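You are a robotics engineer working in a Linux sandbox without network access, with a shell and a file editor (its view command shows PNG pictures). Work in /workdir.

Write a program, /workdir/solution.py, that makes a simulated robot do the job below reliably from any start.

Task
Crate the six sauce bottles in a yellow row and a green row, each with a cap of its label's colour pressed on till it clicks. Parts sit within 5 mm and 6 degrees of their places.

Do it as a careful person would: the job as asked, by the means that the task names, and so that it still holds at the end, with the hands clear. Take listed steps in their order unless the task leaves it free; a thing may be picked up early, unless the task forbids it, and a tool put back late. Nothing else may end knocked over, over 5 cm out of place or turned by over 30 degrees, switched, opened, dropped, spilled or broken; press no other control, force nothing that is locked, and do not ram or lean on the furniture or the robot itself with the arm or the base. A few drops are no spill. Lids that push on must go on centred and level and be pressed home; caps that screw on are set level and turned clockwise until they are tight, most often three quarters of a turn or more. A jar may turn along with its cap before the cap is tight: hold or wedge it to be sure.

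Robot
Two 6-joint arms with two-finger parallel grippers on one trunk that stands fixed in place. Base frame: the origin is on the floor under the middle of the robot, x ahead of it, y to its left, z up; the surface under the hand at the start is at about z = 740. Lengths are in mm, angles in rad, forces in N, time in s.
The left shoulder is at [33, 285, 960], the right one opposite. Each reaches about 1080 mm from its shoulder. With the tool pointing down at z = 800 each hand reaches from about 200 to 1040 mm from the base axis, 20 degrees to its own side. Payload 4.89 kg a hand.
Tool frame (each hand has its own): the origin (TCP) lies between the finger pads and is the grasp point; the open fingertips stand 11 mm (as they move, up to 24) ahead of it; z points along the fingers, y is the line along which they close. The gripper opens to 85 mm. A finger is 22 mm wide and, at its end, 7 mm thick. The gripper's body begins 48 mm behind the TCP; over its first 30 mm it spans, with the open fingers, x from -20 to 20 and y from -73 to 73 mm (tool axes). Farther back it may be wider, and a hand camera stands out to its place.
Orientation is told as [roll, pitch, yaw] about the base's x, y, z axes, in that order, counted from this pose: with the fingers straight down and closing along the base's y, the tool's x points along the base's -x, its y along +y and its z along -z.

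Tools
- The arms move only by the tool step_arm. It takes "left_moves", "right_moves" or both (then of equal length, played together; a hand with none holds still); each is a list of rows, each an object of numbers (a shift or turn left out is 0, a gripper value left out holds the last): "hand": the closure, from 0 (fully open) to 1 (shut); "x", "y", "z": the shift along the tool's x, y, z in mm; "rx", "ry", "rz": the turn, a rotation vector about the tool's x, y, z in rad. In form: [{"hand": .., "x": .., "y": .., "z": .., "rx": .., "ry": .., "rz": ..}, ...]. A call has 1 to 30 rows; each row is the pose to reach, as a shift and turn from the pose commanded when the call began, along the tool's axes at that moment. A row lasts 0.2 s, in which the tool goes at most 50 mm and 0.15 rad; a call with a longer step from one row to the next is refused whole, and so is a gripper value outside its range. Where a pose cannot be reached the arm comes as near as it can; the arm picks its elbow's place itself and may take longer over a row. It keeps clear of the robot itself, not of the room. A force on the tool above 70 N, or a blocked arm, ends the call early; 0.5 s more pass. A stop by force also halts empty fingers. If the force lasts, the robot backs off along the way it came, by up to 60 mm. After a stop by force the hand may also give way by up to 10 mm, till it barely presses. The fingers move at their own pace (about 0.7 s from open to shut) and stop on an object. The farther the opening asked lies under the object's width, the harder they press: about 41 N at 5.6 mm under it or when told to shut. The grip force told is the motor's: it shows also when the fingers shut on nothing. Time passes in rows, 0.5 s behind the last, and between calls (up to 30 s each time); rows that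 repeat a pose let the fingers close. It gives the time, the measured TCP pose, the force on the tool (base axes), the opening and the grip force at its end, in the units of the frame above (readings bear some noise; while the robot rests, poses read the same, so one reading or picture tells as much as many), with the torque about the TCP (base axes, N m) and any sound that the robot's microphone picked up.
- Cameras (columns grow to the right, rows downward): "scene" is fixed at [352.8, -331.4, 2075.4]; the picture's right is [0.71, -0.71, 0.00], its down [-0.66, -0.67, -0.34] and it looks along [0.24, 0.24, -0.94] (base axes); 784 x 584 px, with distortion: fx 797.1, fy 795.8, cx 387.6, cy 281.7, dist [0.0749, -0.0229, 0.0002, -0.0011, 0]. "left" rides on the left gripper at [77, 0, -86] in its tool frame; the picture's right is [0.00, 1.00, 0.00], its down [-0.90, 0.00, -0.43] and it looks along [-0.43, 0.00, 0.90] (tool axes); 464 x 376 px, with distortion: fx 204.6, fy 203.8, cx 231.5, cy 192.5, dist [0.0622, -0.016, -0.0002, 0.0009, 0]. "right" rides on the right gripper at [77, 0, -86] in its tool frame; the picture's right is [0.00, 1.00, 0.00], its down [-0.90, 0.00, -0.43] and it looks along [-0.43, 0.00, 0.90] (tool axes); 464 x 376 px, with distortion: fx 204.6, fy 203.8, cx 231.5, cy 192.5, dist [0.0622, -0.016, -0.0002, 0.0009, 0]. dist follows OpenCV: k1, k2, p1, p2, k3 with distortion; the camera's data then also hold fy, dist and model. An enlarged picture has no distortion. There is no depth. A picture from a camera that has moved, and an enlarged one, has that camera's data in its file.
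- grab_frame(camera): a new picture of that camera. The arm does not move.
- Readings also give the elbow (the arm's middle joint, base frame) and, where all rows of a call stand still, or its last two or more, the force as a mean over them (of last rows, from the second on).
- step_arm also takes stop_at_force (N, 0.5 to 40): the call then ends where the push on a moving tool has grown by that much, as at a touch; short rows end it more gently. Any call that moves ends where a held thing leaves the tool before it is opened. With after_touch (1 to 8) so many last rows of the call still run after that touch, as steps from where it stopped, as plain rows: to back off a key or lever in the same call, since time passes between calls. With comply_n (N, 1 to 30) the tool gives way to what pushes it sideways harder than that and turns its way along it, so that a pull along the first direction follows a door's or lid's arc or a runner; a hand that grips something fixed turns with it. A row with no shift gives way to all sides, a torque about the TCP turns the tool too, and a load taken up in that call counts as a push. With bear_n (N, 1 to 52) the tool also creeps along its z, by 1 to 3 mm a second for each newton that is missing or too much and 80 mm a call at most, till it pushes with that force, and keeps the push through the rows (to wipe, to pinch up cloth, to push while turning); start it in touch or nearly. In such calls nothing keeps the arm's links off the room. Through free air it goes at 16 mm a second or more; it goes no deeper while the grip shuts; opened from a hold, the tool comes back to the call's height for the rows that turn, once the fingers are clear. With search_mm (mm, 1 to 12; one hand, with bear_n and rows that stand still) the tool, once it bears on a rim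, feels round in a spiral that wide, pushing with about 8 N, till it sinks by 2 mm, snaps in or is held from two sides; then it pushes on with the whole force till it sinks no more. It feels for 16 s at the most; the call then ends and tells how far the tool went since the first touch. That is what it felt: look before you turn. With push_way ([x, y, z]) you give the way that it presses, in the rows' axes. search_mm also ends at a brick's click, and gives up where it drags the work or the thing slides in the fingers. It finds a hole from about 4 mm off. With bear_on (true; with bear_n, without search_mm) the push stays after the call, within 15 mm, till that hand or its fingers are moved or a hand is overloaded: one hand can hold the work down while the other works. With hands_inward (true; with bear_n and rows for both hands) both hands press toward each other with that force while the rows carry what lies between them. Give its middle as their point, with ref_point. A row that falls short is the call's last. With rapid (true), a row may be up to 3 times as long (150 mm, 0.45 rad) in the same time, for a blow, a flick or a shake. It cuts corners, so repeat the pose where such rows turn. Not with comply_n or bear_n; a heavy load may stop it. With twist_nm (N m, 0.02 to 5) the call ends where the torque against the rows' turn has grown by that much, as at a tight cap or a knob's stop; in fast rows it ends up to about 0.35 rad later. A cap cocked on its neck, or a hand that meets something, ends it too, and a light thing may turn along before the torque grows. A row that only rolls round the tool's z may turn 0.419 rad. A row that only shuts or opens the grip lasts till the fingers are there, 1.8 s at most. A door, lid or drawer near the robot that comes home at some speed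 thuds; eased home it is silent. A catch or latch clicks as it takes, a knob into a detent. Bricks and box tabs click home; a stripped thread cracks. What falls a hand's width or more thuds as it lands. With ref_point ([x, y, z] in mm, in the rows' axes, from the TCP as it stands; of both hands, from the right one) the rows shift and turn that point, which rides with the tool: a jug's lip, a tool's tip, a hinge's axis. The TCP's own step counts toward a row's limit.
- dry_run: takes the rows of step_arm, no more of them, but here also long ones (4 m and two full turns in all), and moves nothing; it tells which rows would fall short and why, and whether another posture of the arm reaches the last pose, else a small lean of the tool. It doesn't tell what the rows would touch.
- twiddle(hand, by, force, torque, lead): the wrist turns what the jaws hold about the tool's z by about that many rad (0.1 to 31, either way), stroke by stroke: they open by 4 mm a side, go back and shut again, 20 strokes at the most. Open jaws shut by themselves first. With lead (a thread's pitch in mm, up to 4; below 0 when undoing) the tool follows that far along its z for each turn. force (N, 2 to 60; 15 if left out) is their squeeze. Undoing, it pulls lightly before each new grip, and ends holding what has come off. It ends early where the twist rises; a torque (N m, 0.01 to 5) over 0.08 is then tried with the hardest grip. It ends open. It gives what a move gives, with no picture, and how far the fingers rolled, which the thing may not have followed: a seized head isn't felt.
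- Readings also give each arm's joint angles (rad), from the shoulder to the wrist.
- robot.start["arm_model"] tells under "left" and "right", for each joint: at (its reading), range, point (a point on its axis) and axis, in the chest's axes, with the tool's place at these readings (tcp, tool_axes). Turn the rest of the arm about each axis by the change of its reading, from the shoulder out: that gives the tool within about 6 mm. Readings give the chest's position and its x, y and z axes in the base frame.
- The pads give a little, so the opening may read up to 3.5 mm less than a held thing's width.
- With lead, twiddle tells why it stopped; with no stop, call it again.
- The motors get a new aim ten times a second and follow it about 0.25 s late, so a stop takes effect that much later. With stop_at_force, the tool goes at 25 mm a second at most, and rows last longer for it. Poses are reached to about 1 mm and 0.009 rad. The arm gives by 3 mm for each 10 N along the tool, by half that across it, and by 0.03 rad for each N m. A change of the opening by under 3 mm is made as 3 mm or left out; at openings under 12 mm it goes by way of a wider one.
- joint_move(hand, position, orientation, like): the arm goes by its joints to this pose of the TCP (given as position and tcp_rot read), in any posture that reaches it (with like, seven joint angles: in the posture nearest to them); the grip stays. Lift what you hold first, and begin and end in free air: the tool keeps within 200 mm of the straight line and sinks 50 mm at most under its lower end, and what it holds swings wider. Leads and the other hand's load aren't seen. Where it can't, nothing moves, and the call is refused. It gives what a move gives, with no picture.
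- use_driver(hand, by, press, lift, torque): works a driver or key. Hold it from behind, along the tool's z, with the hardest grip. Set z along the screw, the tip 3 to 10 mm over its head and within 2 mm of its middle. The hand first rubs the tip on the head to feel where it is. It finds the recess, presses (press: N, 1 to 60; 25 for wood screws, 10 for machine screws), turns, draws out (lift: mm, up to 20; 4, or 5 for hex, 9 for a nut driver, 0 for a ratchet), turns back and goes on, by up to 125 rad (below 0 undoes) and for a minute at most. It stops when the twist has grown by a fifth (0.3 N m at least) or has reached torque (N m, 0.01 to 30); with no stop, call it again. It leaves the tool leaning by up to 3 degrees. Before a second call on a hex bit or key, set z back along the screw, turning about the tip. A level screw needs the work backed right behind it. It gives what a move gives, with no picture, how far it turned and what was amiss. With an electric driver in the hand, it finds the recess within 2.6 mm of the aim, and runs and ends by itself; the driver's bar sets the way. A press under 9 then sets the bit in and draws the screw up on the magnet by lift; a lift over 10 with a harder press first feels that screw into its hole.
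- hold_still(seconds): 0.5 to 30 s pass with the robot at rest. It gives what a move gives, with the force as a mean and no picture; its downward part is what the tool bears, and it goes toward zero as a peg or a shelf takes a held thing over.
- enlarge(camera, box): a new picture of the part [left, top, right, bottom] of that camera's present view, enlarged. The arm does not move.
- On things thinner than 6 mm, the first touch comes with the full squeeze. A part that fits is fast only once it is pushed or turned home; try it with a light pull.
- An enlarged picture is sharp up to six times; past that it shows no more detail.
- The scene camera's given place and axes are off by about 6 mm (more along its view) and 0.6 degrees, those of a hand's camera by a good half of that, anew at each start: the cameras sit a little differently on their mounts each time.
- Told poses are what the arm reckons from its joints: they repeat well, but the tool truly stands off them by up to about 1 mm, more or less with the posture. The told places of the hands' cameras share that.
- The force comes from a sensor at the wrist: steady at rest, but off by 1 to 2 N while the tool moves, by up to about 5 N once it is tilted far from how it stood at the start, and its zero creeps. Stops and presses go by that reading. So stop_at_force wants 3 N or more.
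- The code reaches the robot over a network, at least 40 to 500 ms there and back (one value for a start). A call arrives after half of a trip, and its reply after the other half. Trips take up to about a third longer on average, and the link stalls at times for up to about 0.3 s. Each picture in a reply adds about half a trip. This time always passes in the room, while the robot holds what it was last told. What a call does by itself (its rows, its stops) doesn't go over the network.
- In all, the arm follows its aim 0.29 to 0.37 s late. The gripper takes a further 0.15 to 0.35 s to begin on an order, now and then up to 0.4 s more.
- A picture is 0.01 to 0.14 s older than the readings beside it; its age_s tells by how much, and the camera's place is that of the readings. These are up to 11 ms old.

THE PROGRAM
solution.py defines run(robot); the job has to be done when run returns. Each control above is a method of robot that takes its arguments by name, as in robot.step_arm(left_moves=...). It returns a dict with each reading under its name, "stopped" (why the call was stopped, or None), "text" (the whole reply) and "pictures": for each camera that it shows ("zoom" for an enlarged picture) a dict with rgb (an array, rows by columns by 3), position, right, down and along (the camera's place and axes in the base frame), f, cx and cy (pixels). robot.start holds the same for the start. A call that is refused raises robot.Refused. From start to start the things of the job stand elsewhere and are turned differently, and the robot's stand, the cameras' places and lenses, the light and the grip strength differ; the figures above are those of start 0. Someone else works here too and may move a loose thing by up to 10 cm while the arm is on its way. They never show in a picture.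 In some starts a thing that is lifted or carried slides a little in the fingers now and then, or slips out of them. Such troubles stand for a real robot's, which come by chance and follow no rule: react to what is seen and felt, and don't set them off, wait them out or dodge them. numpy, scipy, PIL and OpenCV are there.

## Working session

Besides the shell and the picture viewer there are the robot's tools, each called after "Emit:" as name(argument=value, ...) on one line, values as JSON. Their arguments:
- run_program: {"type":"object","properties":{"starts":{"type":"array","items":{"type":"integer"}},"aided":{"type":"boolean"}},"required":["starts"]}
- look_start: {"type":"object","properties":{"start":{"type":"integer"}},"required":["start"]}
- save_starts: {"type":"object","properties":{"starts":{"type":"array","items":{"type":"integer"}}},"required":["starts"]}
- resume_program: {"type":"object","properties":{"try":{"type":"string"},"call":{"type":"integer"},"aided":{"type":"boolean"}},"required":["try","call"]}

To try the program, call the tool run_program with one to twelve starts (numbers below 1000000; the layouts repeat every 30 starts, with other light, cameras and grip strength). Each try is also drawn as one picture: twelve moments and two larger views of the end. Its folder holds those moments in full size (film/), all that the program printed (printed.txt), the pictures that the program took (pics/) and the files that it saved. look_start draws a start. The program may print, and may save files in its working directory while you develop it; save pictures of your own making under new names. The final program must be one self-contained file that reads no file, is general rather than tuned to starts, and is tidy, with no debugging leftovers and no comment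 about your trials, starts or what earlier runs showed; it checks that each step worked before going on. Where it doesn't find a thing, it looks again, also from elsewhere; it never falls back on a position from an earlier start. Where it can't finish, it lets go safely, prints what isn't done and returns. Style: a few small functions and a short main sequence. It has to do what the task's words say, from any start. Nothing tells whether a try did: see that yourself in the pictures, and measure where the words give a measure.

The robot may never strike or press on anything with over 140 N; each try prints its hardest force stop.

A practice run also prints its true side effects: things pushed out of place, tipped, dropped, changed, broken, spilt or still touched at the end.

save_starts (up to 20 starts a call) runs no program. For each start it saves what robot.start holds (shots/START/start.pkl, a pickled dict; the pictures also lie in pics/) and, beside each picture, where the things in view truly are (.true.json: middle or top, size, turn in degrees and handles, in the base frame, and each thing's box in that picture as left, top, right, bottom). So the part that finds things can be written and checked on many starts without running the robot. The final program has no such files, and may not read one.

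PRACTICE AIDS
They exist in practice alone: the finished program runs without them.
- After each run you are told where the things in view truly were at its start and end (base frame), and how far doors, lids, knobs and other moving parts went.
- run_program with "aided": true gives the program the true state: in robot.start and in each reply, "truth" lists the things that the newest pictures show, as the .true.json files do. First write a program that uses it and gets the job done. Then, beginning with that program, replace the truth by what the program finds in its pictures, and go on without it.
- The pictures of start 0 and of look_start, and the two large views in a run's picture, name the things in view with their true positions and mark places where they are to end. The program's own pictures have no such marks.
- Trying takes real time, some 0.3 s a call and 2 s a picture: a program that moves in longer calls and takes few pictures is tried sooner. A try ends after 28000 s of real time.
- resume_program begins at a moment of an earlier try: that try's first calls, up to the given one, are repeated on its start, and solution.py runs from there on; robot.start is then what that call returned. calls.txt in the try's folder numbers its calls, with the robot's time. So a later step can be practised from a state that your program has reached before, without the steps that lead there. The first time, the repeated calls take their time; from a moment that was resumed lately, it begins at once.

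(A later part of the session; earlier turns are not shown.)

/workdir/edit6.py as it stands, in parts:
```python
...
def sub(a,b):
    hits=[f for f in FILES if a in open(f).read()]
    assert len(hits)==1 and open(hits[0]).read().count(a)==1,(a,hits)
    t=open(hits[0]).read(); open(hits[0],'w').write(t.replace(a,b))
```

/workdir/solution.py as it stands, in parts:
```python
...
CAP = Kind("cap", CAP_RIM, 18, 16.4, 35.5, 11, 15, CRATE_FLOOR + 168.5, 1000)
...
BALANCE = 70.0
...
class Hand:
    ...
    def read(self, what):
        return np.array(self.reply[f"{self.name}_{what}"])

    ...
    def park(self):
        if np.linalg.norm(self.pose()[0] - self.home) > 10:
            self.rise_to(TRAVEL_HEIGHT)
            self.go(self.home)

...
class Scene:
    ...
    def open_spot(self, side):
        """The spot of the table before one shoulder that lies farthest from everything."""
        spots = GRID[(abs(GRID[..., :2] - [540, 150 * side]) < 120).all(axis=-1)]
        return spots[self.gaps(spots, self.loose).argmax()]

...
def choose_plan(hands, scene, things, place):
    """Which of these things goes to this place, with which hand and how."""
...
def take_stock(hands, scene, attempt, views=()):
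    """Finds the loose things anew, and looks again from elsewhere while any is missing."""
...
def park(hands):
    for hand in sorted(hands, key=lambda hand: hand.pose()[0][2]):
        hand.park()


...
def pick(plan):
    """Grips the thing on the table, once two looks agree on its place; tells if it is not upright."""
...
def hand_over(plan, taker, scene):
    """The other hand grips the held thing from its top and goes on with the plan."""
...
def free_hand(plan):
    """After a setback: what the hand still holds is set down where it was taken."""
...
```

```bash
cd /workdir && cat parts/d_*.py parts/e_*.py
```

```text
# ---------------------------------------------------------------- finding things on the table

GRID_STEP = 3.0
GRID = np.stack(np.meshgrid(np.arange(165, 1020, GRID_STEP), np.arange(-660, 660, GRID_STEP), TABLE,
                            indexing="ij"), axis=-1)[:, :, 0]


def relief(views, mix, height):
    """A map of the fine detail that all views show at this height over the table."""
    maps = []
    for view in views:
        level = view.log @ np.float32(mix)
        detail = np.tanh((level - cv2.GaussianBlur(level, (0, 0), 6)) / 0.1)
        maps.append(sample(detail, view.project(GRID + height * UP)))
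    return np.nansum(maps, axis=0) / (np.isfinite(maps).sum(axis=0) + 1)


def best_pose(layers, yaws):
    """The score and (x, y, yaw) at which patterns (functions of own x, y) fit their maps best."""
    x, y = GRID_STEP * np.mgrid[-100:101, -100:101]
    trials = []
    for yaw in yaws:
        u, v = x * np.cos(yaw) + y * np.sin(yaw), y * np.cos(yaw) - x * np.sin(yaw)
        score = 0
        for flat, pattern in layers:
            kernel = pattern(u, v)
            score += cv2.filter2D(flat, -1, kernel / np.abs(kernel).sum(), borderType=cv2.BORDER_CONSTANT)
        trials.append((score.max(), *GRID.reshape(-1, 3)[score.argmax(), :2], yaw))
    return max(trials)[0], np.array(max(trials)[1:])


def find_crate(views):
    """How well the crate shows, and its rough pose, from the bright tops of walls and dividers."""
    def ridge(offset, width):
        return (1 - (offset / width) ** 2) * np.exp(-(offset / width) ** 2 / 2)

    def dividers(u, v):
        return ridge(v, 4) * (abs(u) < 90) + ridge(abs(u) - CELL_PITCH / 2, 4) * (abs(v) < 58)

    def walls(u, v):
        return ridge(abs(v) - 67, 5) * (abs(u) < 100) + ridge(abs(u) - 103, 7) * (abs(v) < 65)

    layers = [(relief(views, BRIGHT, 59), dividers), (relief(views, BRIGHT, 75), walls)]
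    return best_pose(layers, np.radians(np.arange(-90, 90, 3)))


def find_leaflet(views, crate):
    """How well the standing leaflet's front edge shows, and the pose of its middle."""
    def edge(u, v):
        beyond = abs(v) - LEAFLET_HALF_WIDTH
        return -u * np.exp(-(u / 5) ** 2 / 2) * np.select([beyond < 0, beyond < 80], [1, -1.5])

    off_crate = (abs(relative(GRID, crate)) > CRATE_SIZE + 30).any(axis=-1)
    return best_pose([(relief(views, WOOD - BRIGHT, 0) * off_crate, edge)], np.radians(np.arange(-30, 31, 1.5)))


def evidence(views, kind, outline, feet, gap=2.0):
    """For each place, how well the views agree that the painted part of such a thing is there."""
    total, weight = np.zeros(len(feet)), np.full(len(feet), 0.5)
    for view in views:
        seen = view.shows(feet + outline.ends[..., 2].mean() * outline.axes[:, 2])
        if kind is BOTTLE:      # from straight above, the shoulder hides the label
            seen &= np.linalg.norm((view.camera()[0] - feet)[:, :2], axis=1) > 70
        if seen.any():
            total[seen] += match(view, view.project(facing(view, outline, feet[seen])), outline.mixes, gap)
            weight[seen] += 1
    return total / weight


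def colour_of(views, thing):
    """The colour just inside a thing's outline. Yellow, even in glare, has no more green than red."""
    outline, foot, paint = thing.outline(), thing.foot(), []
    for view in views:
        if evidence([view], thing.kind, outline, foot[None])[0] > 0.25:
            middles, normals = middles_and_normals(view.project(facing(view, outline, foot)))
            paint.append(sample(view.log, (middles + 4 * np.sign(outline.mixes @ PAINT)[:, None] * normals)[None]))
    if paint:
        return "green" if np.nanpercentile(np.array(paint) @ [-1, 1, 0], 80) > 0.11 else "yellow"


def find_loose(views, kind, count, feet):
    """Up to so many things of a kind, sought at these places, the clearest first."""
    around = np.mgrid[-6:7:2, -6:7:2, 0:1].reshape(3, -1).T
    rough = evidence(views, kind, Outline(kind.outline.ends[::3], kind.outline.mixes[::3]), feet, gap=4)
    found = []
    for _ in range(count + 6):
        near = feet[rough.argmax()] + around
        rough[np.linalg.norm(feet - near.mean(axis=0), axis=1) < 1.9 * kind.radius] = -1
        fine = evidence(views, kind, kind.outline, near)
        if fine.max() > 0.4:
            found.append((fine.max(), *near[fine.argmax(), :2]))
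    return [Thing(kind, "", np.array(xy)) for _, *xy in sorted(found, reverse=True)[:count]]


def find_fallen(views, free):
    """The bottles that lie on the free part of the table: a label with sauce before and behind it."""
    def paint(u, v):
        label = (abs(u + 6) < 35) & (abs(v) < 28)
        sauce = (abs(u - 3) < 65) & (abs(v) < np.minimum(22, 32 - u / 3))
        return np.select([label, sauce], [1, -2])

    found, flat = [], relief(views, PAINT, 40) * free
    for _ in range(4):
        pose = best_pose([(flat, paint)], np.radians(np.arange(-180, 180, 6)))[1]
        flat[np.linalg.norm(GRID[..., :2] - pose[:2], axis=-1) < 50] = 0
        near = [view for view in views if view.shows(placed([(-52, 0, 28), (45, 0, 28)], pose)).all()]
        score, pose = fit_fallen(near, pose) if near else (0, pose)
        if score > 0.5 and all(distance(pose, thing.xy) > 40 for thing in found):
            found.append(Thing(FALLEN, "", pose[:2], pose[2]))
    return found


# ---------------------------------------------------------------- the arms

POINTING_DOWN = np.diag([-1.0, 1.0, -1.0])
TRAVEL_HEIGHT = 1000.0      # an empty hand clears the bottles here
STRETCH = 805.0             # how far from the shoulder the wrist is sent at most


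def orientation(yaw, lean=0.0):
    """The tool's axes: pointing down, turned by yaw, with the fingers leaning forward."""
    return Rotation.from_euler("ZY", [yaw, -lean]).as_matrix() @ POINTING_DOWN


def row(shift, rotation=(0, 0, 0)):
    return dict(zip(("x", "y", "z", "rx", "ry", "rz"), map(float, (*shift, *rotation))))


def eased(count):
    return (1 - np.cos(np.linspace(0, np.pi, count + 1)))[:, None] / 2


class Hand:
    def __init__(self, robot, name):
        self.robot, self.name, self.reply = robot, name, robot.start
        self.side = 1 if name == "left" else -1
        self.shoulder = np.array([60, 420 * self.side, 960.0])
        self.home = np.array([400, 400 * self.side, 1150.0])
        self.lens = robot.start["pictures"][name]
        self.error, self.clicked, self.squeeze = np.zeros(6), False, 0.0
        position, axes = self.pose()
        camera, camera_axes = View(self.lens, self.error).camera()
        self.mount = axes.T @ (camera - position), axes.T @ camera_axes

    def read(self, what):
        return np.array(self.reply[f"{self.name}_{what}"])

    def pose(self):
        return self.read("position"), Rotation.from_euler("xyz", self.read("tcp_rot")).as_matrix() @ POINTING_DOWN

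    def point(self, offset):
        """Where a point that rides with the tool is now."""
        position, axes = self.pose()
        return position + axes @ offset

    def bearing(self, xy):
        return np.arctan2(xy[1] - self.shoulder[1], xy[0] - self.shoulder[0])

    def wrist(self, position, axes):
        """Where the wrist is for this pose of the tool, and how far the arm stretches for it."""
        reach = position - 242 * axes[:, 2] - self.shoulder
        heading = np.arctan2(reach[1], reach[0]) + self.side * np.arcsin(138 / max(np.hypot(*reach[:2]), 139))
        outward = turn(heading)[:, 0]
        link = np.cross(axes[:, 2], np.cross(UP, outward))
        reach -= 100 * link / np.linalg.norm(link)
        return reach + self.shoulder, np.hypot(reach @ outward, reach[2])

    def reaches(self, position, axes):
        """Whether this pose is neither too far out nor too near the robot's own body."""
        back = position - 242 * axes[:, 2]
        return back[0] > 245 and distance(back, self.shoulder) > 305 and self.wrist(position, axes)[1] < STRETCH

    def step(self, rows, **options):
        self.reply = self.robot.step_arm(**{f"{self.name}_moves": rows}, **options)
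        self.clicked |= "snap" in str(self.reply.get("heard"))
        return self.reply["stopped"]

    def path(self, goal, goal_axes):
        """Rows to a pose, on a curve that keeps near the robot and so away from the leaflet."""
        position, axes = self.pose()
        first, last = Rotation.from_matrix([axes @ POINTING_DOWN, goal_axes @ POINTING_DOWN]).as_rotvec()
        near, far = sorted([position, np.array(goal, float)], key=lambda p: p[0])
        via = np.array([max(near[0], self.home[0]), far[1], (near[2] + far[2]) / 2])
        for count in range(1, 200):
            t = eased(count)
            points = (1 - t) ** 2 * position + 2 * t * (1 - t) * via + t ** 2 * goal
            turns = (1 - t) * first + t * last
            if all(np.linalg.norm(np.diff(values, axis=0), axis=1).max() < most
                   for values, most in ((points, 47), (turns, 0.135))):
                break
        turns = Rotation.from_matrix(axes.T @ Rotation.from_rotvec(turns).as_matrix() @ POINTING_DOWN)
        return list(map(row, (points - position) @ axes, turns.as_rotvec()))[1:]

    def go(self, goal, axes=POINTING_DOWN):
        for _ in range(4):
            rows = self.path(goal, axes)
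            if self.step(rows if len(rows) <= 30 else rows[:20]) or len(rows) <= 30:
                break
        if np.linalg.norm(self.pose()[0] - goal) > 8:
            raise Setback(self.reply["stopped"] or f"the {self.name} hand did not get where it was sent")

    def shift(self, by, pace=45, **options):
        """Moves in a straight line, by at most pace in a row; tells why it stopped, if it did."""
        by = np.asarray(by, float) @ self.pose()[1]
        return self.step([row(t * by) for t in eased(int(1.57 * np.linalg.norm(by) / pace) + 1)[1:]], **options)

    def rise_to(self, height):
        for _ in range(2):      # a move ends early where a thing slips out
            if self.pose()[0][2] < height - 2:
                self.shift((height - self.pose()[0][2]) * UP)

    def grip(self, opening):
        self.step([{"hand": 1 - opening / 85}])
        self.squeeze = self.read("finger_force")

    def is_holding(self):
        return self.read("opening") > 10 and self.read("finger_force") > 10

    def park(self):
        if np.linalg.norm(self.pose()[0] - self.home) > 10:
            self.rise_to(TRAVEL_HEIGHT)
            self.go(self.home)

    def view(self, box):
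        reply = self.robot.enlarge(camera=self.name, box=[int(edge) for edge in box])
        return View(reply["pictures"]["zoom"], self.error)

    def view_of(self, foot, radius, low, high):
        """An enlarged picture of the space round this foot point, between two heights over it."""
        corners = foot + np.array([(x, y, z) for x in (-radius, radius) for y in (-radius, radius)
                                   for z in (low, high)]) @ self.level_axes().T
        pixels = project(corners, self.point(self.mount[0]), self.pose()[1] @ self.mount[1], self.lens)
        size = np.array(self.lens["rgb"].shape[1::-1])
        return self.view([*np.clip(pixels.min(axis=0), 0, size - 40), *np.clip(pixels.max(axis=0), 40, size - 1)])

    def level_axes(self):
        axes = self.pose()[1]
        return turn(np.arctan2(-axes[0, 1], axes[1, 1]))


# ---------------------------------------------------------------- planning a grip

# Balls (x, y, z, radius in the tool's frame) that cover the fingers (50 apart), gripper and camera.
HAND_BALLS = np.array([(0, side * y, z, radius) for side in (1, -1)
                       for y, z, radius in [(30, 8, 12), (37, -14, 15), (44, -36, 19), (48, -60, 22)]]
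                      + [(0, 0, -75, 36), (0, 0, -110, 40), (0, 0, -150, 42), (0, 0, -195, 45), (0, 0, -242, 55),
                         (83, 0, -99, 26), (55, 0, -115, 15), (-42, 0, -125, 20)], float)
LEANS = np.radians([0, 4, 8, 12, 16, 24, 32, -16, -28])
CYLINDERS = {BOTTLE: [(28.5, 125), (23, 145), (18, 192)], CAP: [(18, 16)], FALLEN: [(28.5, 57)]}      # radius, height


@dataclass
class Cell:
    colour: str
    offset: tuple
    holds: list = field(default_factory=list)
    pressed: bool = False

    def needs(self):
        return (BOTTLE, CAP, None)[len(self.holds)]


@dataclass
class Scene:
    crate: np.ndarray = None
    leaflet: np.ndarray = None
    cells: list = field(default_factory=list)
    loose: list = field(default_factory=list)
    setbacks: list = field(default_factory=list)    # where the things lay that gave trouble

    def place(self, cell, kind):
        """Where the foot of such a thing belongs in this cell."""
        return np.r_[placed([*cell.offset, 0], self.crate)[:2], kind.seat]

    def wanted(self, things):
        """How many of each kind and colour the cells still need beyond these things."""
        needed = Counter((kind.name, cell.colour) for cell, kind in product(self.cells, (BOTTLE, CAP))
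                         if kind not in cell.holds)
        return needed - Counter((thing.kind.name, thing.colour) for thing in things)

    def crated(self, rows=()):
        """The bottles that stand in the crate, or that will once the rows of these colours are full."""
        return [Thing(BOTTLE, cell.colour, self.place(cell, BOTTLE)[:2])
                for cell in self.cells if cell.holds or cell.colour in rows]

    def obstacles(self, *places):
        """All loose and crated things but those at these places."""
        return [thing for thing in self.loose + self.crated() if all(distance(thing.xy, xy) > 20 for xy in places)]

    def open_spot(self, side):
        """The spot of the table before one shoulder that lies farthest from everything."""
        spots = GRID[(abs(GRID[..., :2] - [540, 150 * side]) < 120).all(axis=-1)]
        return spots[self.gaps(spots, self.loose).argmax()]

    def setbacks_with(self, thing):
        return sum(distance(thing.xy, xy) < 25 for xy in self.setbacks)

    def gaps(self, points, things):
        """How far each point is from the crate, the leaflet and these things."""
        gaps = [np.linalg.norm(np.maximum(abs(relative(points, self.crate)) - CRATE_SIZE, 0), axis=1)]
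        if self.leaflet is not None:
            u, v, z = relative(points, self.leaflet).T
            gaps.append(np.max([0.451 * z - 0.892 * u, abs(v) - LEAFLET_HALF_WIDTH, z - LEAFLET_HEIGHT], axis=0))
        for thing in things:
            u, v, z = relative(points, [*thing.xy, thing.heading]).T
            apart = np.hypot(u - np.clip(u, *thing.kind.span), v)
            gaps += [np.hypot(np.maximum(apart - radius, 0), np.maximum(z - height, 0))
                     for radius, height in CYLINDERS[thing.kind]]
        return np.min(gaps, axis=0)


@dataclass
class Plan:
    merit: float
    hand: Hand
    thing: Thing
    place: np.ndarray           # where its foot is to go
    lean: float
    pick_yaw: float
    place_yaw: float
    held: np.ndarray = None     # while the thing is gripped: its foot, in the tool's frame


def grip_position(kind, foot, axes):
    return foot + kind.grip_height * UP - kind.grip_ahead * axes[:, 2]


def best_yaw(hand, kind, foot, lean, scene, others, heading=0.0):
    """The merit and yaw of the grip at this place that leaves the hand most room."""
    choices, twists = [(-np.inf, 0.0)], np.radians(np.arange(-135, 136, 15))
    if kind is FALLEN:      # it is gripped straight down and across its body
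        across = (heading - hand.bearing(foot)) % np.pi - np.array([0, np.pi])
        twists = across[(abs(across) < twists[-1]) & (lean == 0)]
    for twist in twists:
        yaw = hand.bearing(foot) + twist
        axes = orientation(yaw, lean)
        position = grip_position(kind, foot, axes)
        if abs(yaw) < 2.9 and hand.reaches(np.r_[position[:2], kind.carry], axes):
            balls = np.vstack([position + HAND_BALLS[:, :3] @ axes.T, hand.wrist(position, axes)[0]])
            room = (scene.gaps(balls, others) - np.r_[HAND_BALLS[:, 3], 60]).min() - (kind.opening - 50) / 2
            if room > 0:
                choices.append((min(room, 20) - 3 * abs(twist) - max(7.5 * lean, -30 * lean), yaw))
    return max(choices)


def choose_plan(hands, scene, things, place):
    """Which of these things goes to this place, with which hand and how."""
    plans = []
    for thing in [thing for thing in things if scene.setbacks_with(thing) < SETBACKS_EACH]:
        for hand, lean in product([hand for hand in hands if hand.side * thing.xy[1] > -220], LEANS):
            pick = best_yaw(hand, thing.kind, thing.foot(), lean, scene, scene.obstacles(thing.xy), thing.heading)
            put = (0, 0)        # a fallen bottle is set in place by the other hand
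            if thing.kind is not FALLEN:
                put = best_yaw(hand, thing.kind, place, lean, scene, scene.obstacles(thing.xy, place))
            merit = pick[0] + put[0] + hand.side * thing.xy[1] / 100
            if np.isfinite(merit):
                plans.append(Plan(merit, hand, thing, place, lean, pick[1], put[1]))
    return max(plans, key=lambda plan: plan.merit, default=None)


def gets_hemmed_in(hands, scene, cap):
    """Whether the bottles that are crated before this cap's turn leave the hands too little room."""
    bottles = scene.crated(rows=("green", cap.colour))
    return all(best_yaw(hand, CAP, cap.foot(), lean, scene, bottles)[0] < 8 for hand, lean in product(hands, LEANS))
```

```bash
cd /workdir && cat parts/f_*.py
```

```text
# ---------------------------------------------------------------- looking over the table

SURVEY_HEIGHT = 1175.0
SURVEY_STOPS = [(510, 100, 0.0), (690, 100, 0.17), (690, -100, 0.17), (510, -100, 0.0)]     # x, y, lean
SURVEY_TILES = [(0, 0, 270, 220), (194, 0, 464, 220)]
SURVEY_SHIFTS = [(0, 0), (-150, -45), (70, 40), (-60, 35)]


def survey(hands, attempt):
    """Views of the whole table from both hands side by side; each attempt looks from elsewhere."""
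    views, (dx, dy) = [], SURVEY_SHIFTS[attempt % len(SURVEY_SHIFTS)]
    for x, y, lean in SURVEY_STOPS:
        paths = [hand.path([x + dx, y + dy + 210 * hand.side, SURVEY_HEIGHT], orientation(0, lean)) for hand in hands]
        count = max(map(len, paths))
        left, right = (path + path[-1:] * (count - len(path)) for path in paths)
        reply = hands[0].robot.step_arm(left_moves=left, right_moves=right)
        for hand in hands:
            hand.reply = reply
            views += [hand.view(tile) for tile in SURVEY_TILES]
    return views


def crate_view(hand, scene):
    return hand.view_of(np.r_[scene.crate[:2], TABLE], 125, 60, 82)


def measure_crate(hands, scene):
    """Looks at the crate from several sides with each camera, which also calibrates it."""
    poses = []
    for hand, other in zip(hands, hands[::-1]):
        other.park()
        views = []
        for twist, ahead in [(-1.2, -15), (0, -35), (0, 45), (1.2, -15)]:
            yaw = hand.bearing(scene.crate) + twist
            hand.go(placed([ahead, 0, TRAVEL_HEIGHT - TABLE], [*scene.crate[:2], yaw]), orientation(yaw))
            views.append(crate_view(hand, scene))
        score, values = calibrate(views, scene.crate)
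        if score < 0.65:
            raise Setback("the crate is not where it seemed to be")
        hand.error[:] = values[3:]
        poses.append(values[:3])
    if distance(*poses) > 5:
        raise Setback("the crate has moved")
    scene.crate = np.mean(poses, axis=0)


def find_supplies(views, scene):
    """The loose bottles and caps that these views show."""
    found = find_fallen(views, scene.gaps(GRID.reshape(-1, 3), []).reshape(GRID.shape[:2]) > 0)
    feet = GRID[::2, ::2].reshape(-1, 3)
    for kind in (BOTTLE, CAP):
        count = sum(kind not in cell.holds for cell in scene.cells) - sum(t.kind.name == kind.name for t in found)
        found += find_loose(views, kind, max(count, 0), feet[scene.gaps(feet, found) > kind.radius - 6])
    return [replace(thing, colour=colour_of(views, thing)) for thing in found]


def follow_crate(views, scene):
    """Updates the crate's pose if these views show it better elsewhere."""
    rough = find_crate(views)[1]
    rough[2] += np.pi * np.round((scene.crate[2] - rough[2]) / np.pi)
    (here, _), (there, pose) = fit_crate(views, scene.crate), fit_crate(views, rough)
    if there > here + 0.1:
        scene.crate = pose


def take_stock(hands, scene, attempt, views=()):
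    """Finds the loose things anew, and looks again from elsewhere while any is missing."""
    views = list(views)
    for extra in range(3):
        if extra or not views:
            park(hands)
            views += survey(hands, attempt + extra)
            follow_crate(views, scene)
        found = find_supplies(views, scene)
        if not scene.wanted(found):
            break
    for thing in scene.loose:       # one that was seen before may only be hidden now
        if scene.wanted(found)[thing.kind.name, thing.colour] and all(distance(thing.xy, t.xy) > 30 for t in found):
            found.append(thing)
    scene.loose = found


def explore(hands, scene):
    """Finds the crate, the leaflet and the loose things, and gives each cell its colour."""
    for attempt in range(4):
        views = survey(hands, attempt)
        scene.crate = find_crate(views)[1]
        try:
            measure_crate(hands, scene)
            break
        except Setback as setback:
            print(f"Looking again: {setback}.")
            park(hands)
    else:
        raise Setback("the crate was not found, so nothing is crated")
    score, leaflet = find_leaflet(views, scene.crate)
    scene.leaflet = leaflet if score > 0.1 else None
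    back = 1 if turn(scene.crate[2])[0, 1] > 0 else -1
    for colour, side in (("green", back), ("yellow", -back)):
        cells = [Cell(colour, (CELL_PITCH * u, CELL_PITCH * side / 2)) for u in (-1, 0, 1)]
        scene.cells += sorted(cells, key=lambda cell: -scene.place(cell, BOTTLE)[0])
    take_stock(hands, scene, attempt, views)


def park(hands):
    for hand in sorted(hands, key=lambda hand: hand.pose()[0][2]):
        hand.park()


# ---------------------------------------------------------------- the steps

def sight(hand, outline, foot, reach, complaint):
    """Where the foot of a thing is, seen close up; if it does not show, seen from higher up."""
    ends = outline.ends @ outline.axes.T
    radius, heights = np.linalg.norm(ends[..., :2], axis=-1).max(), ends[..., 2]
    for margin in (5, 25):
        view = hand.view_of(foot, radius + reach + margin, heights.min(), heights.max())
        score, seen = locate(view, outline, foot, reach)
        if score > 0.45:
            return seen, view
        hand.shift(20 * UP)
    raise Setback(complaint)


def check_grip(hand, kind):
    if not hand.is_holding() or abs(hand.read("opening") - kind.grip_width) > 4:
        raise Setback("it is not in the fingers")
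    if hand.read("finger_force") < 0.85 * hand.squeeze:
        raise Setback("it has shifted in the fingers")


def close_on(hand, kind, foot, position):
    """Moves gently to this position and grips; gives the thing's foot in the tool's frame."""
    if hand.shift(position - hand.pose()[0], pace=15, stop_at_force=8):
        raise Setback("the fingers met something")
    hand.grip(0)
    check_grip(hand, kind)
    position, axes = hand.pose()
    return (foot - position) @ axes * [1, 0, 1]


def pick(plan):
    """Grips the thing on the table, once two looks agree on its place; tells if it is not upright."""
    hand, thing, kind = plan.hand, plan.thing, plan.thing.kind
    axes = orientation(plan.pick_yaw, plan.lean)
    hand.go(np.r_[grip_position(kind, thing.foot(), axes)[:2], TRAVEL_HEIGHT], axes)
    hand.grip(kind.opening)
    first, high = sight(hand, thing.outline(), thing.foot(), 10, "it is not where it was")
    upturned = kind is CAP and locate(high, CAP_HOLLOW, first, 2)[0] > 0.6
    hand.shift(grip_position(kind, first, axes) + 45 * UP - hand.pose()[0])
    foot, low = sight(hand, thing.outline(), first, 8, "it has moved")
    if distance(first, foot) > 3:
        raise Setback("it has moved")
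    thing.xy = foot[:2]
    if colour_of([high, low], thing) not in (thing.colour, None):
        raise Setback("it has the other colour")
    plan.held = close_on(hand, kind, foot, grip_position(kind, foot, axes))
    return upturned or kind is FALLEN


def hold_out(plan):
    """Holds an upturned cap out level, or a fallen bottle upright, between the arms.

    Gives where its foot is then, and the turn that sets the other hand before its top.
    """
    hand, kind, side = plan.hand, plan.thing.kind, plan.hand.side
    if kind is CAP:
        spot, giving = [520, 0, 1200], Rotation.from_euler("ZX", [35 * side, -90 * side], degrees=True)
        depth, taking = CAP.height, Rotation.from_euler("ZY", [-55 * side, 90], degrees=True)
    else:
        way = np.sign(np.cos(plan.thing.heading - plan.pick_yaw))
        spot, giving = [500, 0, 1120], Rotation.from_euler("ZY", [-55 * side * way, -90 * way], degrees=True)
        depth, taking = BALANCE, Rotation.from_euler("Z", 35 * side, degrees=True)
    hand.park()
    check_grip(hand, kind)
    hand.go(spot, giving.as_matrix() @ orientation(0, plan.lean))
    check_grip(hand, kind)
    return hand.point(plan.held) - depth * taking.apply(UP), taking.as_matrix()


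def hand_over(plan, taker, scene):
    """The other hand grips the held thing from its top and goes on with the plan."""
    giver, given, obstacles = plan.hand, plan.thing.kind, scene.obstacles(plan.place)
    kind = BOTTLE if given is FALLEN else given
    _, yaw, lean = max((*best_yaw(taker, kind, plan.place, lean, scene, obstacles), lean) for lean in LEANS)
    foot, taking = hold_out(plan)
    axes = taking @ orientation(0, lean)
    grip = kind.grip_height * taking @ UP - kind.grip_ahead * axes[:, 2]
    taker.grip(kind.opening)
    try:
        taker.go(foot + grip + 60 * taking @ UP, axes)
        if kind is BOTTLE:
            foot, _ = sight(taker, NECK, foot, 7, "it does not show in the other hand")
        plan.held = close_on(taker, kind, foot, foot + grip)
        plan.thing = Thing(kind, plan.thing.colour, scene.open_spot(taker.side)[:2])
        plan.hand, plan.lean, plan.pick_yaw, plan.place_yaw = taker, lean, taker.bearing(plan.thing.xy), yaw
    finally:
        empty = giver if plan.hand is taker else taker
        empty.grip(given.opening)
        empty.shift(-80 * empty.pose()[1][:, 2])
        empty.park()
        plan.hand.park()


def move_over(plan, place, yaw):
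    axes = orientation(yaw, plan.lean)
    plan.hand.go(np.r_[(place - axes @ plan.held)[:2], plan.thing.kind.carry], axes)


def carry(plan):
    """Lifts the held thing clear of all others and brings it over its place."""
    hand, kind = plan.hand, plan.thing.kind
    hand.shift(30 * UP)
    check_grip(hand, kind)
    hand.rise_to(kind.carry)
    check_grip(hand, kind)
    move_over(plan, plan.place, plan.place_yaw)
    check_grip(hand, kind)


def let_go(plan):
    plan.hand.grip(plan.thing.kind.opening)
    plan.held = None
    plan.hand.shift(50 * UP)


def set_down(plan):
    """Lowers the held thing till it stands, and lets it go."""
    if plan.hand.is_holding():
        plan.hand.shift((TABLE - 8 - plan.hand.point(plan.held)[2]) * UP, pace=15, stop_at_force=5)
    let_go(plan)


def free_hand(plan):
    """After a setback: what the hand still holds is set down where it was taken."""
    hand = plan.hand
    if plan.held is not None and hand.is_holding():
        with suppress(Setback):
            hand.rise_to(plan.thing.kind.carry)
            move_over(plan, plan.thing.foot(), plan.pick_yaw)
            hand.shift(plan.thing.foot() + 28 * UP - hand.point(plan.held))
        set_down(plan)
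    hand.grip(plan.thing.kind.opening)
    hand.rise_to(TRAVEL_HEIGHT)


def lay_aside(plan, scene):
    plan.hand.shift(plan.place + 28 * UP - plan.hand.point(plan.held))
    set_down(plan)
    foot, _ = sight(plan.hand, CAP.outline, plan.place, 8, "it is not where it was laid")
    scene.loose.append(Thing(CAP, plan.thing.colour, foot[:2]))


def lower_bottle(hand, held, place):
    """Lowers the held bottle into a cell till it stands; tells whether it got to the floor."""
    if hand.shift(place + 92 * UP - hand.point(held), stop_at_force=7):
        return False
    foot = hand.point(held)
    score, seen = locate_held_bottle(hand.view_of(foot, 32, 0, 190), foot)
    slip = seen - foot if score > 0.3 else np.zeros(3)
    hand.shift((place - foot - slip) * [1, 1, 0])
    touched = hand.shift(-104 * UP, stop_at_force=7)
    return bool(touched) and hand.point(held)[2] + slip[2] < place[2] + 12


def crate_bottle(plan, scene, cell):
    hand = plan.hand
    score, pose = fit_crate([crate_view(hand, scene)], scene.crate)
    partly_hidden = sum(BOTTLE in other.holds for other in scene.cells) >= 2
    if score < (0.2 if partly_hidden else 0.4) or distance(pose, scene.crate) > 5:
        raise Setback("the crate has moved")
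    scene.crate = pose
    place = scene.place(cell, BOTTLE)
    for u, v in [(0, 0), (0, 0), (2, 2), (-2, -2), (2, -2), (-2, 2)]:
        if lower_bottle(hand, plan.held, place + turn(scene.crate[2]) @ [u, v, 0]) or not hand.is_holding():
            break
        hand.shift(15 * UP)
    else:
        raise Setback("it does not go into the cell")
    let_go(plan)
    sight(hand, NECK, place, 7, "it does not show in the cell")
    cell.holds.append(BOTTLE)


def lower_cap(hand, held, bottle):
    """Sets the held cap on the bottle's neck; tells whether it went over the mouth."""
    seat = (CAP.seat - BOTTLE.seat) * UP
    hand.shift(bottle + seat + 65 * UP - hand.point(held))
    bottle, _ = sight(hand, NECK, bottle, 7, "no open bottle shows in the cell")
    hand.shift(bottle + seat + 24 * UP - hand.point(held))
    touched = hand.shift(-32 * UP, pace=4, stop_at_force=5)
    return bool(touched) and hand.point(held)[2] < CAP.seat + 8


def press_cap(hand, cap, lean):
    """Presses on the middle of a cap with the shut fingertips; tells whether it sank home."""
    tip = np.array([11 * np.sign(lean), 0, 24])
    down = [float(part) for part in -UP @ hand.pose()[1]]
    hand.grip(0)
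    hand.shift(cap + (CAP.height + 8) * UP - hand.point(tip))
    hand.shift(-14 * UP, pace=2, stop_at_force=5)
    touch = hand.point(tip)[2]
    for force in (30, 50):
        hand.step([row([0, 0, 0])] * 7, bear_n=force, push_way=down)
        sunk = touch - hand.point(tip)[2] > 1.0
        if sunk and hand.clicked:
            break
    hand.shift(65 * UP)
    return sunk or hand.clicked


def cap_bottle(plan, scene, cell):
    hand = plan.hand
    hand.clicked = False
    for _ in range(3):
        if lower_cap(hand, plan.held, scene.place(cell, BOTTLE)) or not hand.is_holding():
            break
        hand.shift(15 * UP)
    else:
        raise Setback("it does not go over the mouth")
    if hand.is_holding():
        check_grip(hand, CAP)
    cap = np.r_[hand.point(plan.held)[:2], CAP.seat]
    let_go(plan)
    pressed = False
    for _ in range(3):
        cap, _ = sight(hand, CAP.outline, cap, 5, "it is not on the bottle")
        if pressed:
            break
        pressed = press_cap(hand, cap, plan.lean)
    cell.holds.append(CAP)
    cell.pressed = pressed


def transfer(hands, scene, plan, finish, *details):
    """Brings a thing over its place and finishes there; after a setback, takes stock anew."""
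    other = hands[plan.hand is hands[0]]
    other.park()
    scene.loose.remove(plan.thing)
    try:
        if pick(plan):
            hand_over(plan, other, scene)
        carry(plan)
        finish(plan, scene, *details)
        plan.hand.rise_to(TRAVEL_HEIGHT)
    except (Setback, plan.hand.robot.Refused) as setback:
        print(f"Setback with a {plan.thing.colour} {plan.thing.kind.name}: {setback}.")
        free_hand(plan)
        scene.setbacks.append(plan.thing.xy)
        if len(scene.setbacks) > SETBACKS_IN_ALL:
            raise Setback("too much goes wrong") from setback
        take_stock(hands, scene, attempt=scene.setbacks_with(plan.thing) - 1)


def rescue_caps(hands, scene):
    """While the crate is empty: caps that its bottles would hem in are laid out in the open."""
    for _ in range(len(scene.cells)):
        caps = [thing for thing in scene.loose if thing.kind is CAP and gets_hemmed_in(hands, scene, thing)]
        plan = caps and choose_plan(hands, scene, caps, scene.open_spot(np.sign(caps[0].xy[1])))
        if not plan:
            break
        transfer(hands, scene, plan, lay_aside)


def fill_crate(hands, scene):
    for colour, kind, cell in product(("green", "yellow"), (BOTTLE, CAP), scene.cells):
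        while cell.colour == colour and cell.needs() is kind:
            things = [thing for thing in scene.loose if (thing.kind.name, thing.colour) == (kind.name, colour)]
            plan = choose_plan(hands, scene, things, scene.place(cell, kind))
            if not plan:
                break
            transfer(hands, scene, plan, crate_bottle if kind is BOTTLE else cap_bottle, cell)


def run(robot):
    hands, scene = [Hand(robot, "left"), Hand(robot, "right")], Scene()
    try:
        explore(hands, scene)
        rescue_caps(hands, scene)
        fill_crate(hands, scene)
        if scene.wanted([]):
            take_stock(hands, scene, attempt=0)
            fill_crate(hands, scene)
        park(hands)
    except (Setback, robot.Refused) as trouble:
        print(f"Not finished: {trouble}.")
    for cell in scene.cells:
        if not cell.pressed:
            lack = f"has no {cell.needs().name}" if cell.needs() else "has a cap that did not click"
            print(f"Not done: a cell of the {cell.colour} row {lack}.")
```

```bash
cd /workdir && cat parts/y_flip.py parts/y_wedge.py parts/y_tip.py parts/z_dev.py; cat rep2.py; cat edit6.py; ls runs
```

```text
# ======== development: lay some caps on their tops first, to practise the turn-over
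_fill_crate = fill_crate
FLIPPED = []
def fill_crate(hands, scene):
    if not FLIPPED:
        for thing in sorted([t for t in scene.loose if t.kind is CAP and abs(t.xy[1]) < 200], key=lambda t: abs(t.xy[1]))[:2]:
            FLIPPED.append(thing)
            cell = [c for c in scene.cells if c.colour == thing.colour][0]
            keep = thing.colour; thing.colour = cell.colour = 'x'
            plan = choose_plan(hands, scene, cell, CAP); thing.colour = cell.colour = keep
            other = hands[plan.hand is hands[0]]; other.park()
            pick(plan); turn_over(plan, other, scene, cell)
            plan.pick_yaw = best_yaw(other, CAP, np.r_[thing.xy, TABLE], plan.lean, scene, [t for t in scene.loose if t is not thing])[1]
            free_hand(plan); print('FLIPPED', thing.xy)
    _fill_crate(hands, scene)


# ======== development: go on from call 290 of 023_start142
def run(robot):
    first = robot.start
    class Resumed:
        start = dict(first, pictures={n: robot.grab_frame(camera=n)['pictures'][n] for n in ('left', 'right')})
        def __getattr__(s, k): return getattr(robot, k)
    r = Resumed()
    hands, scene = [Hand(r, "left"), Hand(r, "right")], Scene()
    hands[0].error[:] = [3.668, 0.185, 3.392, 6.175, -2.396, 0.419]
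    hands[1].error[:] = [-3.252, 1.409, 0.109, 2.533, 2.971, -4.046]
    hands[0].squeeze = 39.0
    scene.crate, scene.leaflet = np.array([593.81, 23.91, 0.0933]), np.array([780.0, 108.0, 0.052])
    scene.cells = [Cell(c, (66.0 * u, v), [BOTTLE]) for c, v in (("green", -33.0), ("yellow", 33.0)) for u in (1, 0, -1)]
    for cell in scene.cells[:4]:
        cell.holds.append(CAP); cell.pressed = True
    scene.loose = [Thing(CAP, "yellow", np.array([466.5, 221.0]) + JIGGLE), Thing(CAP, "yellow", np.array([687.0, -119.0]))]
    plan = Plan(0, hands[0], scene.loose[0], scene.place(scene.cells[4], CAP), 0.0, -0.459, -0.6, np.array([0, 0, 26.0]))
    g = globals(); real = g['pick'], g['carry']
    g['pick'], g['carry'] = (lambda p: False), (lambda p: (g.update(pick=real[0], carry=real[1]), check_grip(p.hand, CAP)))
    transfer(hands, scene, plan, cap_bottle, scene.cells[4])
    fill_crate(hands, scene)
    if scene.wanted([]):
        take_stock(hands, scene, attempt=0)
        fill_crate(hands, scene)
    park(hands)
    print('pressed', [c.pressed for c in scene.cells])
JIGGLE = np.array([0, 0])


# ======== development: tip bottles over, to practise the recovery
RNG = np.random.default_rng()
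def tip(hands, scene, colour):
    options = []
    for thing in [t for t in scene.loose if t.kind is BOTTLE and t.colour == colour]:
        hand = hands[int(thing.xy[1] < 0)]
        for a in RNG.uniform(-np.pi, np.pi, 16):
            d = turn(a)[:, 0]
            way = thing.foot() + 25 * UP + np.arange(30, 230, 20)[:, None] * d
            back = thing.foot() + 175 * UP + np.array([-50, 0, 40])[:, None] * d
            if (scene.gaps(way, scene.obstacles(thing.xy)).min() > 45 and scene.gaps(back, scene.obstacles(thing.xy)).min() > 50
                    and 330 < way[-1][0] and abs(way[-1][1]) < 520 and hand.reaches(back[0] + 100 * UP, orientation(hand.bearing(thing.xy)))):
                options.append((thing, hand, a))
    if not options: return print('TIP none')
    thing, hand, a = options[RNG.integers(len(options))]
    park(hands); d = turn(a)[:, 0]
    hand.go(np.r_[(thing.foot() - 42 * d)[:2], TRAVEL_HEIGHT], orientation(hand.bearing(thing.xy)))
    hand.grip(0); hand.shift(-76 * UP); hand.shift(100 * d, pace=25); hand.rise_to(TRAVEL_HEIGHT)
    print('TIP', thing.colour, thing.xy, round(a, 2))
    scene.loose.remove(thing)
    take_stock(hands, scene, 0)
    print('TIP found', [(t.colour, t.xy.round(), round(t.heading, 2)) for t in scene.loose if t.kind is FALLEN])
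def fill_crate(hands, scene):
    if any(c.holds for c in scene.cells): return
    for colour in ("green", "yellow"):
        for n, cell in enumerate([c for c in scene.cells if c.colour == colour]):
            if n < 2: tip(hands, scene, colour)
            while cell.needs() is BOTTLE:
                things = [t for t in scene.loose if (t.kind.name, t.colour) == ("bottle", colour)]
                plan = choose_plan(hands, scene, [t for t in things if t.kind is FALLEN], scene.place(cell, BOTTLE)) or choose_plan(hands, scene, things, scene.place(cell, BOTTLE))
                if not plan: break
                transfer(hands, scene, plan, crate_bottle, cell)
    for cell in scene.cells:
        if cell.holds: cell.holds.append(CAP); cell.pressed = True


# ======== development logging
import inspect, pickle, traceback
LOG = []
def _caller():
    return [f.function for f in inspect.stack(0)[2:8] if f.function not in ('shift', 'go', 'grip', 'view_of', 'rise_to', '<listcomp>', '<genexpr>', 'wrap')]
_step, _view, _run = Hand.step, Hand.view, run
def step(s, rows, **kw):
    r = _step(s, rows, **kw)
    print('   ', _caller()[0], s.name[0], s.reply['time_s'], s.read('position'), s.read('tcp_rot'), 'F', s.read('ft_force'), 'o', s.read('opening'), s.read('finger_force'), kw.get('bear_n', ''), (r or '')[:150], s.reply.get('heard', ''))
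    return r
def view(s, box):
    r = s.robot.enlarge(camera=s.name, box=[int(e) for e in box]); p = r['pictures']['zoom']; T = r.get('truth', [])
    LOG.append(dict(hand=s.name, pose=s.pose(), opening=s.read('opening'), tag=_caller()[:2], truth=T, error=s.error.copy(), time=s.reply['time_s']))
    return View(p, s.error)
Hand.step, Hand.view = step, view
def _wrap(name, show):
    f = globals()[name]
    def wrap(*a, **k):
        r = f(*a, **k); print('  ', name, show(r, *a)); return r
    globals()[name] = wrap
def _true(foot, name):
    T = [t for t in LOG[-1]['truth'] if name in t['name']]
    if not T: return ''
    t = min(T, key=lambda t: np.linalg.norm(foot - [*t['centre'][:2], t['foot_top_z'][0]]))
    return 'true %s %s tilt %s err %s' % (t['centre'], t['foot_top_z'], t['tilt'], (foot[:2] - t['centre'][:2]).round(1))
_wrap('locate', lambda r, v, o, *a: 'HOLLOW ' * (o is CAP_HOLLOW) + '#%d %.2f %s %s' % (len(LOG) - 1, r[0], r[1].round(1), _true(r[1], 'cap' if o.ends is CAP_RIM.ends or o is CAP_HOLLOW else 'sauce')))
_wrap('locate_held_bottle', lambda r, v, f: '#%d %.2f slip %s %s' % (len(LOG) - 1, r[0], (r[1] - f).round(1), _true(r[1], 'sauce')))
_wrap('fit_fallen', lambda r, v, p: '%.2f %s n%d' % (r[0], r[1].round(2), len(v)))
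for _n in ('fit_crate', 'calibrate', 'find_crate', 'find_leaflet'):
    _wrap(_n, lambda r, *a: '%.2f %s %s' % (r[0], r[1].round(2), [(t['centre'], t['yaw']) for t in LOG[-1]['truth'] if 'crate' in t['name']]))
_wrap('find_supplies', lambda r, v, s: (s.wanted(r) and 'INCOMPLETE', [(str(t.colour)[0] + t.kind.name[0], *t.xy.round().tolist()) for t in r]))
_wrap('choose_plan', lambda p, *a: 'NOPLAN' if p is None else 'PLAN %s %s %s -> %s %s merit %.0f lean %.2f yaws %.2f %.2f' % (p.thing.colour, p.thing.kind.name, p.thing.xy, p.place.round(1), p.hand.name, p.merit, p.lean, p.pick_yaw, p.place_yaw))
def run(robot):
    np.set_printoptions(suppress=True, linewidth=200)
    raw = robot.step_arm
    class Logged:
        def __getattr__(s, k): return getattr(robot, k)
        def step_arm(s, **kw):
            r = raw(**kw)
            if r['stopped'] and 'left_moves' in kw and 'right_moves' in kw: print('SURVEY STOP', r['time_s'], r['stopped'])
            return r
    try: _run(Logged())
    except Exception: print(traceback.format_exc())
    finally:
        print('.\n' + ' ' * 3000)
import sys,glob,re
for d in sorted(sum([glob.glob(f'/workdir/runs/{a}*') for a in sys.argv[1:]],[])):
    print(d[14:]); L=open(d+'/printed.txt').read().split('\n'); line=''; fallen=False
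    for i,l in enumerate(L):
        if re.match(r'TIP|FLIP|Setback|Not |Looking|Trace|\w+Error',l) or 'INCOMPLETE' in l or 'NOPLAN' in l or re.search('crack|70 N|block|short',l): print('  ',l[:170])
        if l.startswith('    hold_out'):
            j=i
            while not L[j].startswith('   choose_plan'): j-=1
            k=i
            while k<len(L)-1 and not re.match(r'   (choose_plan|find_crate)|TIP',L[k]): k+=1
            seg='\n'.join(L[j:k])
            loc=[(m[0],m[1]) for m in re.findall(r'locate #\d+ (\S+) \[.*?\](?: true.*err \[(.*?)\])?',seg)]
            print('     ',re.search(r'(left|right) merit.*',L[j])[0],'| out',re.search(r'\] (\[.*?\])',l)[1],'| scores',[s for s,_ in loc],'| grip',re.findall(r'close_on . .*F (\[.*?\]) o (\S+) [234]\d',seg),'| held',re.findall(r'held_bottle #\d+ (\S+ slip \[.*?\])',seg))
import glob
FILES=sorted(glob.glob('parts/[a-f]_*.py'))
def sub(a,b):
    hits=[f for f in FILES if a in open(f).read()]
    assert len(hits)==1 and open(hits[0]).read().count(a)==1,(a,hits)
    t=open(hits[0]).read(); open(hits[0],'w').write(t.replace(a,b))
003_start23
004_start6
005_start6
006_start0
006_start1
007_start0
008_start1
008_start2
008_start3
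008_start33
008_start4
008_start5
010_start20
011_start10
011_start11
011_start12
011_start13
011_start14
011_start15
011_start16
011_start7
011_start8
011_start9
012_start15
012_start17
012_start18
012_start19
012_start21
012_start22
012_start23
012_start24
012_start25
012_start26
012_start27
012_start28
013_start0
013_start1
013_start2
013_start29
013_start3
013_start4
014_start0
015_start17
015_start26
015_start5
015_start6
016_start26
017_start0
017_start1
017_start2
017_start26
017_start29
017_start4
018_start100
018_start101
018_start102
018_start103
018_start104
018_start105
018_start106
018_start107
018_start108
018_start109
018_start110
018_start111
019_start109
019_start110
019_start20
019_start26
019_start50
019_start80
020_start112
020_start113
020_start114
020_start115
020_start116
020_start117
020_start118
020_start119
020_start120
020_start121
020_start122
020_start123
021_start124
021_start125
021_start126
021_start127
021_start128
021_start129
021_start130
021_start131
021_start132
021_start133
021_start134
021_start135
022_start101
022_start120
022_start124
022_start128
023_start136
023_start137
023_start138
023_start139
023_start140
023_start141
023_start142
023_start143
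023_start144
023_start145
023_start146
023_start147
024_start142
025_start142
026_start142
027_start142
028_start142
029_start142
030_start148
030_start149
030_start150
030_start151
030_start152
030_start153
030_start154
030_start155
030_start156
030_start157
030_start158
030_start159
031_start29
031_start6
```

```bash
cd /workdir && cat > parts/y_flip.py <<'EOF'


# ======== development: lay some caps on their tops first, to practise the turn-over
_fill_crate = fill_crate
FLIPPED = []
def fill_crate(hands, scene):
    if not FLIPPED:
        caps = [t for t in scene.loose if t.kind is CAP]
        for side in (1, -1):
            mine = [t for t in caps if t.xy[1] * side > 0 and t not in FLIPPED]
            plan = mine and choose_plan(hands, scene, mine, scene.open_spot(side))
            if not plan: continue
            FLIPPED.append(plan.thing)
            other = hands[plan.hand is hands[0]]; other.park()
            scene.loose.remove(plan.thing)
            try:
                pick(plan); hand_over(plan, other, scene)
            except Setback as s: print('FLIP failed', s)
            free_hand(plan); print('FLIPPED', plan.thing.xy)
            scene.loose.append(plan.thing)
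        take_stock(hands, scene, 0)
    _fill_crate(hands, scene)
EOF
python - <<'EOF'
exec(open('edit6.py').read())
sub('depth, taking = BALANCE, Rotation','depth, taking = BALANCE + 2, Rotation')
EOF
cat parts/[a-f]_*.py parts/y_flip.py parts/z_dev.py > solution.py && python -c "import solution" && echo ok
```

```text
ok
```

Emit:
run_program(starts=[3,14], aided=true)

```text
start 3: the program ran to its end; ended at 861 s after 547 calls; force stops 0; side effects: none; picture: runs/032_start3/film.png
truly, at the start (base frame, mm): bottle crate middle [637.0, 44.0, 781.0], turned -92.0 degrees; yellow label sauce bottle middle [395.0, 238.0, 830.0], turned -1.0 degrees; yellow label sauce bottle middle [632.0, -320.0, 830.0], turned 21.0 degrees; yellow label sauce bottle middle [740.0, 257.0, 830.0], turned 72.0 degrees; green label sauce bottle middle [353.0, -1.0, 830.0], turned 87.0 degrees; green label sauce bottle middle [692.0, 368.0, 830.0], turned 116.0 degrees; green label sauce bottle middle [761.0, 91.0, 830.0], turned -169.0 degrees; yellow bottle cap middle [554.0, -148.0, 748.0], turned 163.0 degrees; yellow bottle cap middle [753.0, -194.0, 748.0], turned -29.0 degrees; yellow bottle cap middle [775.0, -129.0, 748.0], turned -7.0 degrees; green bottle cap middle [639.0, 250.0, 748.0], turned 99.0 degrees; green bottle cap middle [473.0, 96.0, 748.0], turned -75.0 degrees; green bottle cap middle [492.0, -253.0, 748.0], turned 10.0 degrees; leaflet middle [909.0, 50.0, 873.0], turned -90.0 degrees
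truly, at the end (base frame, mm): bottle crate middle [637.0, 44.0, 781.0], turned -92.0 degrees; yellow label sauce bottle middle [600.0, -20.0, 838.0], turned -13.0 degrees; yellow label sauce bottle middle [604.0, 44.0, 838.0], turned 52.0 degrees; yellow label sauce bottle middle [605.0, 111.0, 838.0], turned 54.0 degrees; green label sauce bottle middle [667.0, -24.0, 838.0], turned 80.0 degrees; green label sauce bottle middle [671.0, 108.0, 838.0], turned 93.0 degrees; green label sauce bottle middle [669.0, 42.0, 838.0], turned 154.0 degrees; yellow bottle cap middle [605.0, 111.0, 923.0], turned 179.0 degrees; yellow bottle cap middle [604.0, 44.0, 923.0], turned -22.0 degrees; yellow bottle cap middle [600.0, -20.0, 923.0], turned 12.0 degrees; green bottle cap middle [671.0, 108.0, 923.0], turned -128.0 degrees; green bottle cap middle [669.0, 42.0, 923.0], turned -84.0 degrees; green bottle cap middle [496.0, -243.0, 758.0], turned 21.0 degrees

start 14: the program ran to its end; ended at 718 s after 390 calls; force stops 0; side effects: none; picture: runs/032_start14/film.png
truly, at the start (base frame, mm): bottle crate middle [615.0, 62.0, 781.0], turned 99.0 degrees; yellow label sauce bottle middle [374.0, 100.0, 830.0], turned 121.0 degrees; yellow label sauce bottle middle [691.0, -152.0, 830.0], turned 27.0 degrees; yellow label sauce bottle middle [414.0, 321.0, 830.0], turned -70.0 degrees; green label sauce bottle middle [680.0, -256.0, 830.0], turned 53.0 degrees; green label sauce bottle middle [460.0, 187.0, 830.0], turned 5.0 degrees; green label sauce bottle middle [763.0, 80.0, 830.0], turned 72.0 degrees; yellow bottle cap middle [548.0, 232.0, 748.0], turned -161.0 degrees; yellow bottle cap middle [757.0, 177.0, 748.0], turned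 9.0 degrees; yellow bottle cap middle [561.0, -269.0, 748.0], turned -78.0 degrees; green bottle cap middle [557.0, 381.0, 748.0], turned -22.0 degrees; green bottle cap middle [609.0, 285.0, 748.0], turned -79.0 degrees; green bottle cap middle [480.0, -6.0, 748.0], turned -12.0 degrees
truly, at the end (base frame, mm): bottle crate middle [615.0, 62.0, 781.0], turned 99.0 degrees; yellow label sauce bottle middle [581.0, 58.0, 838.0], turned 131.0 degrees; yellow label sauce bottle middle [572.0, 122.0, 838.0], turned 51.0 degrees; yellow label sauce bottle middle [591.0, -8.0, 838.0], turned -78.0 degrees; green label sauce bottle middle [658.0, 1.0, 838.0], turned 74.0 degrees; green label sauce bottle middle [647.0, 68.0, 838.0], turned -11.0 degrees; green label sauce bottle middle [637.0, 134.0, 838.0], turned 57.0 degrees; yellow bottle cap middle [581.0, 58.0, 923.0], turned -145.0 degrees; yellow bottle cap middle [591.0, -8.0, 923.0], turned -14.0 degrees; yellow bottle cap middle [572.0, 122.0, 923.0], turned 150.0 degrees; green bottle cap middle [647.0, 68.0, 923.0], turned 125.0 degrees; green bottle cap middle [658.0, 1.0, 923.0], turned -102.0 degrees; green bottle cap middle [637.0, 134.0, 923.0], turned 3.0 degrees
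```

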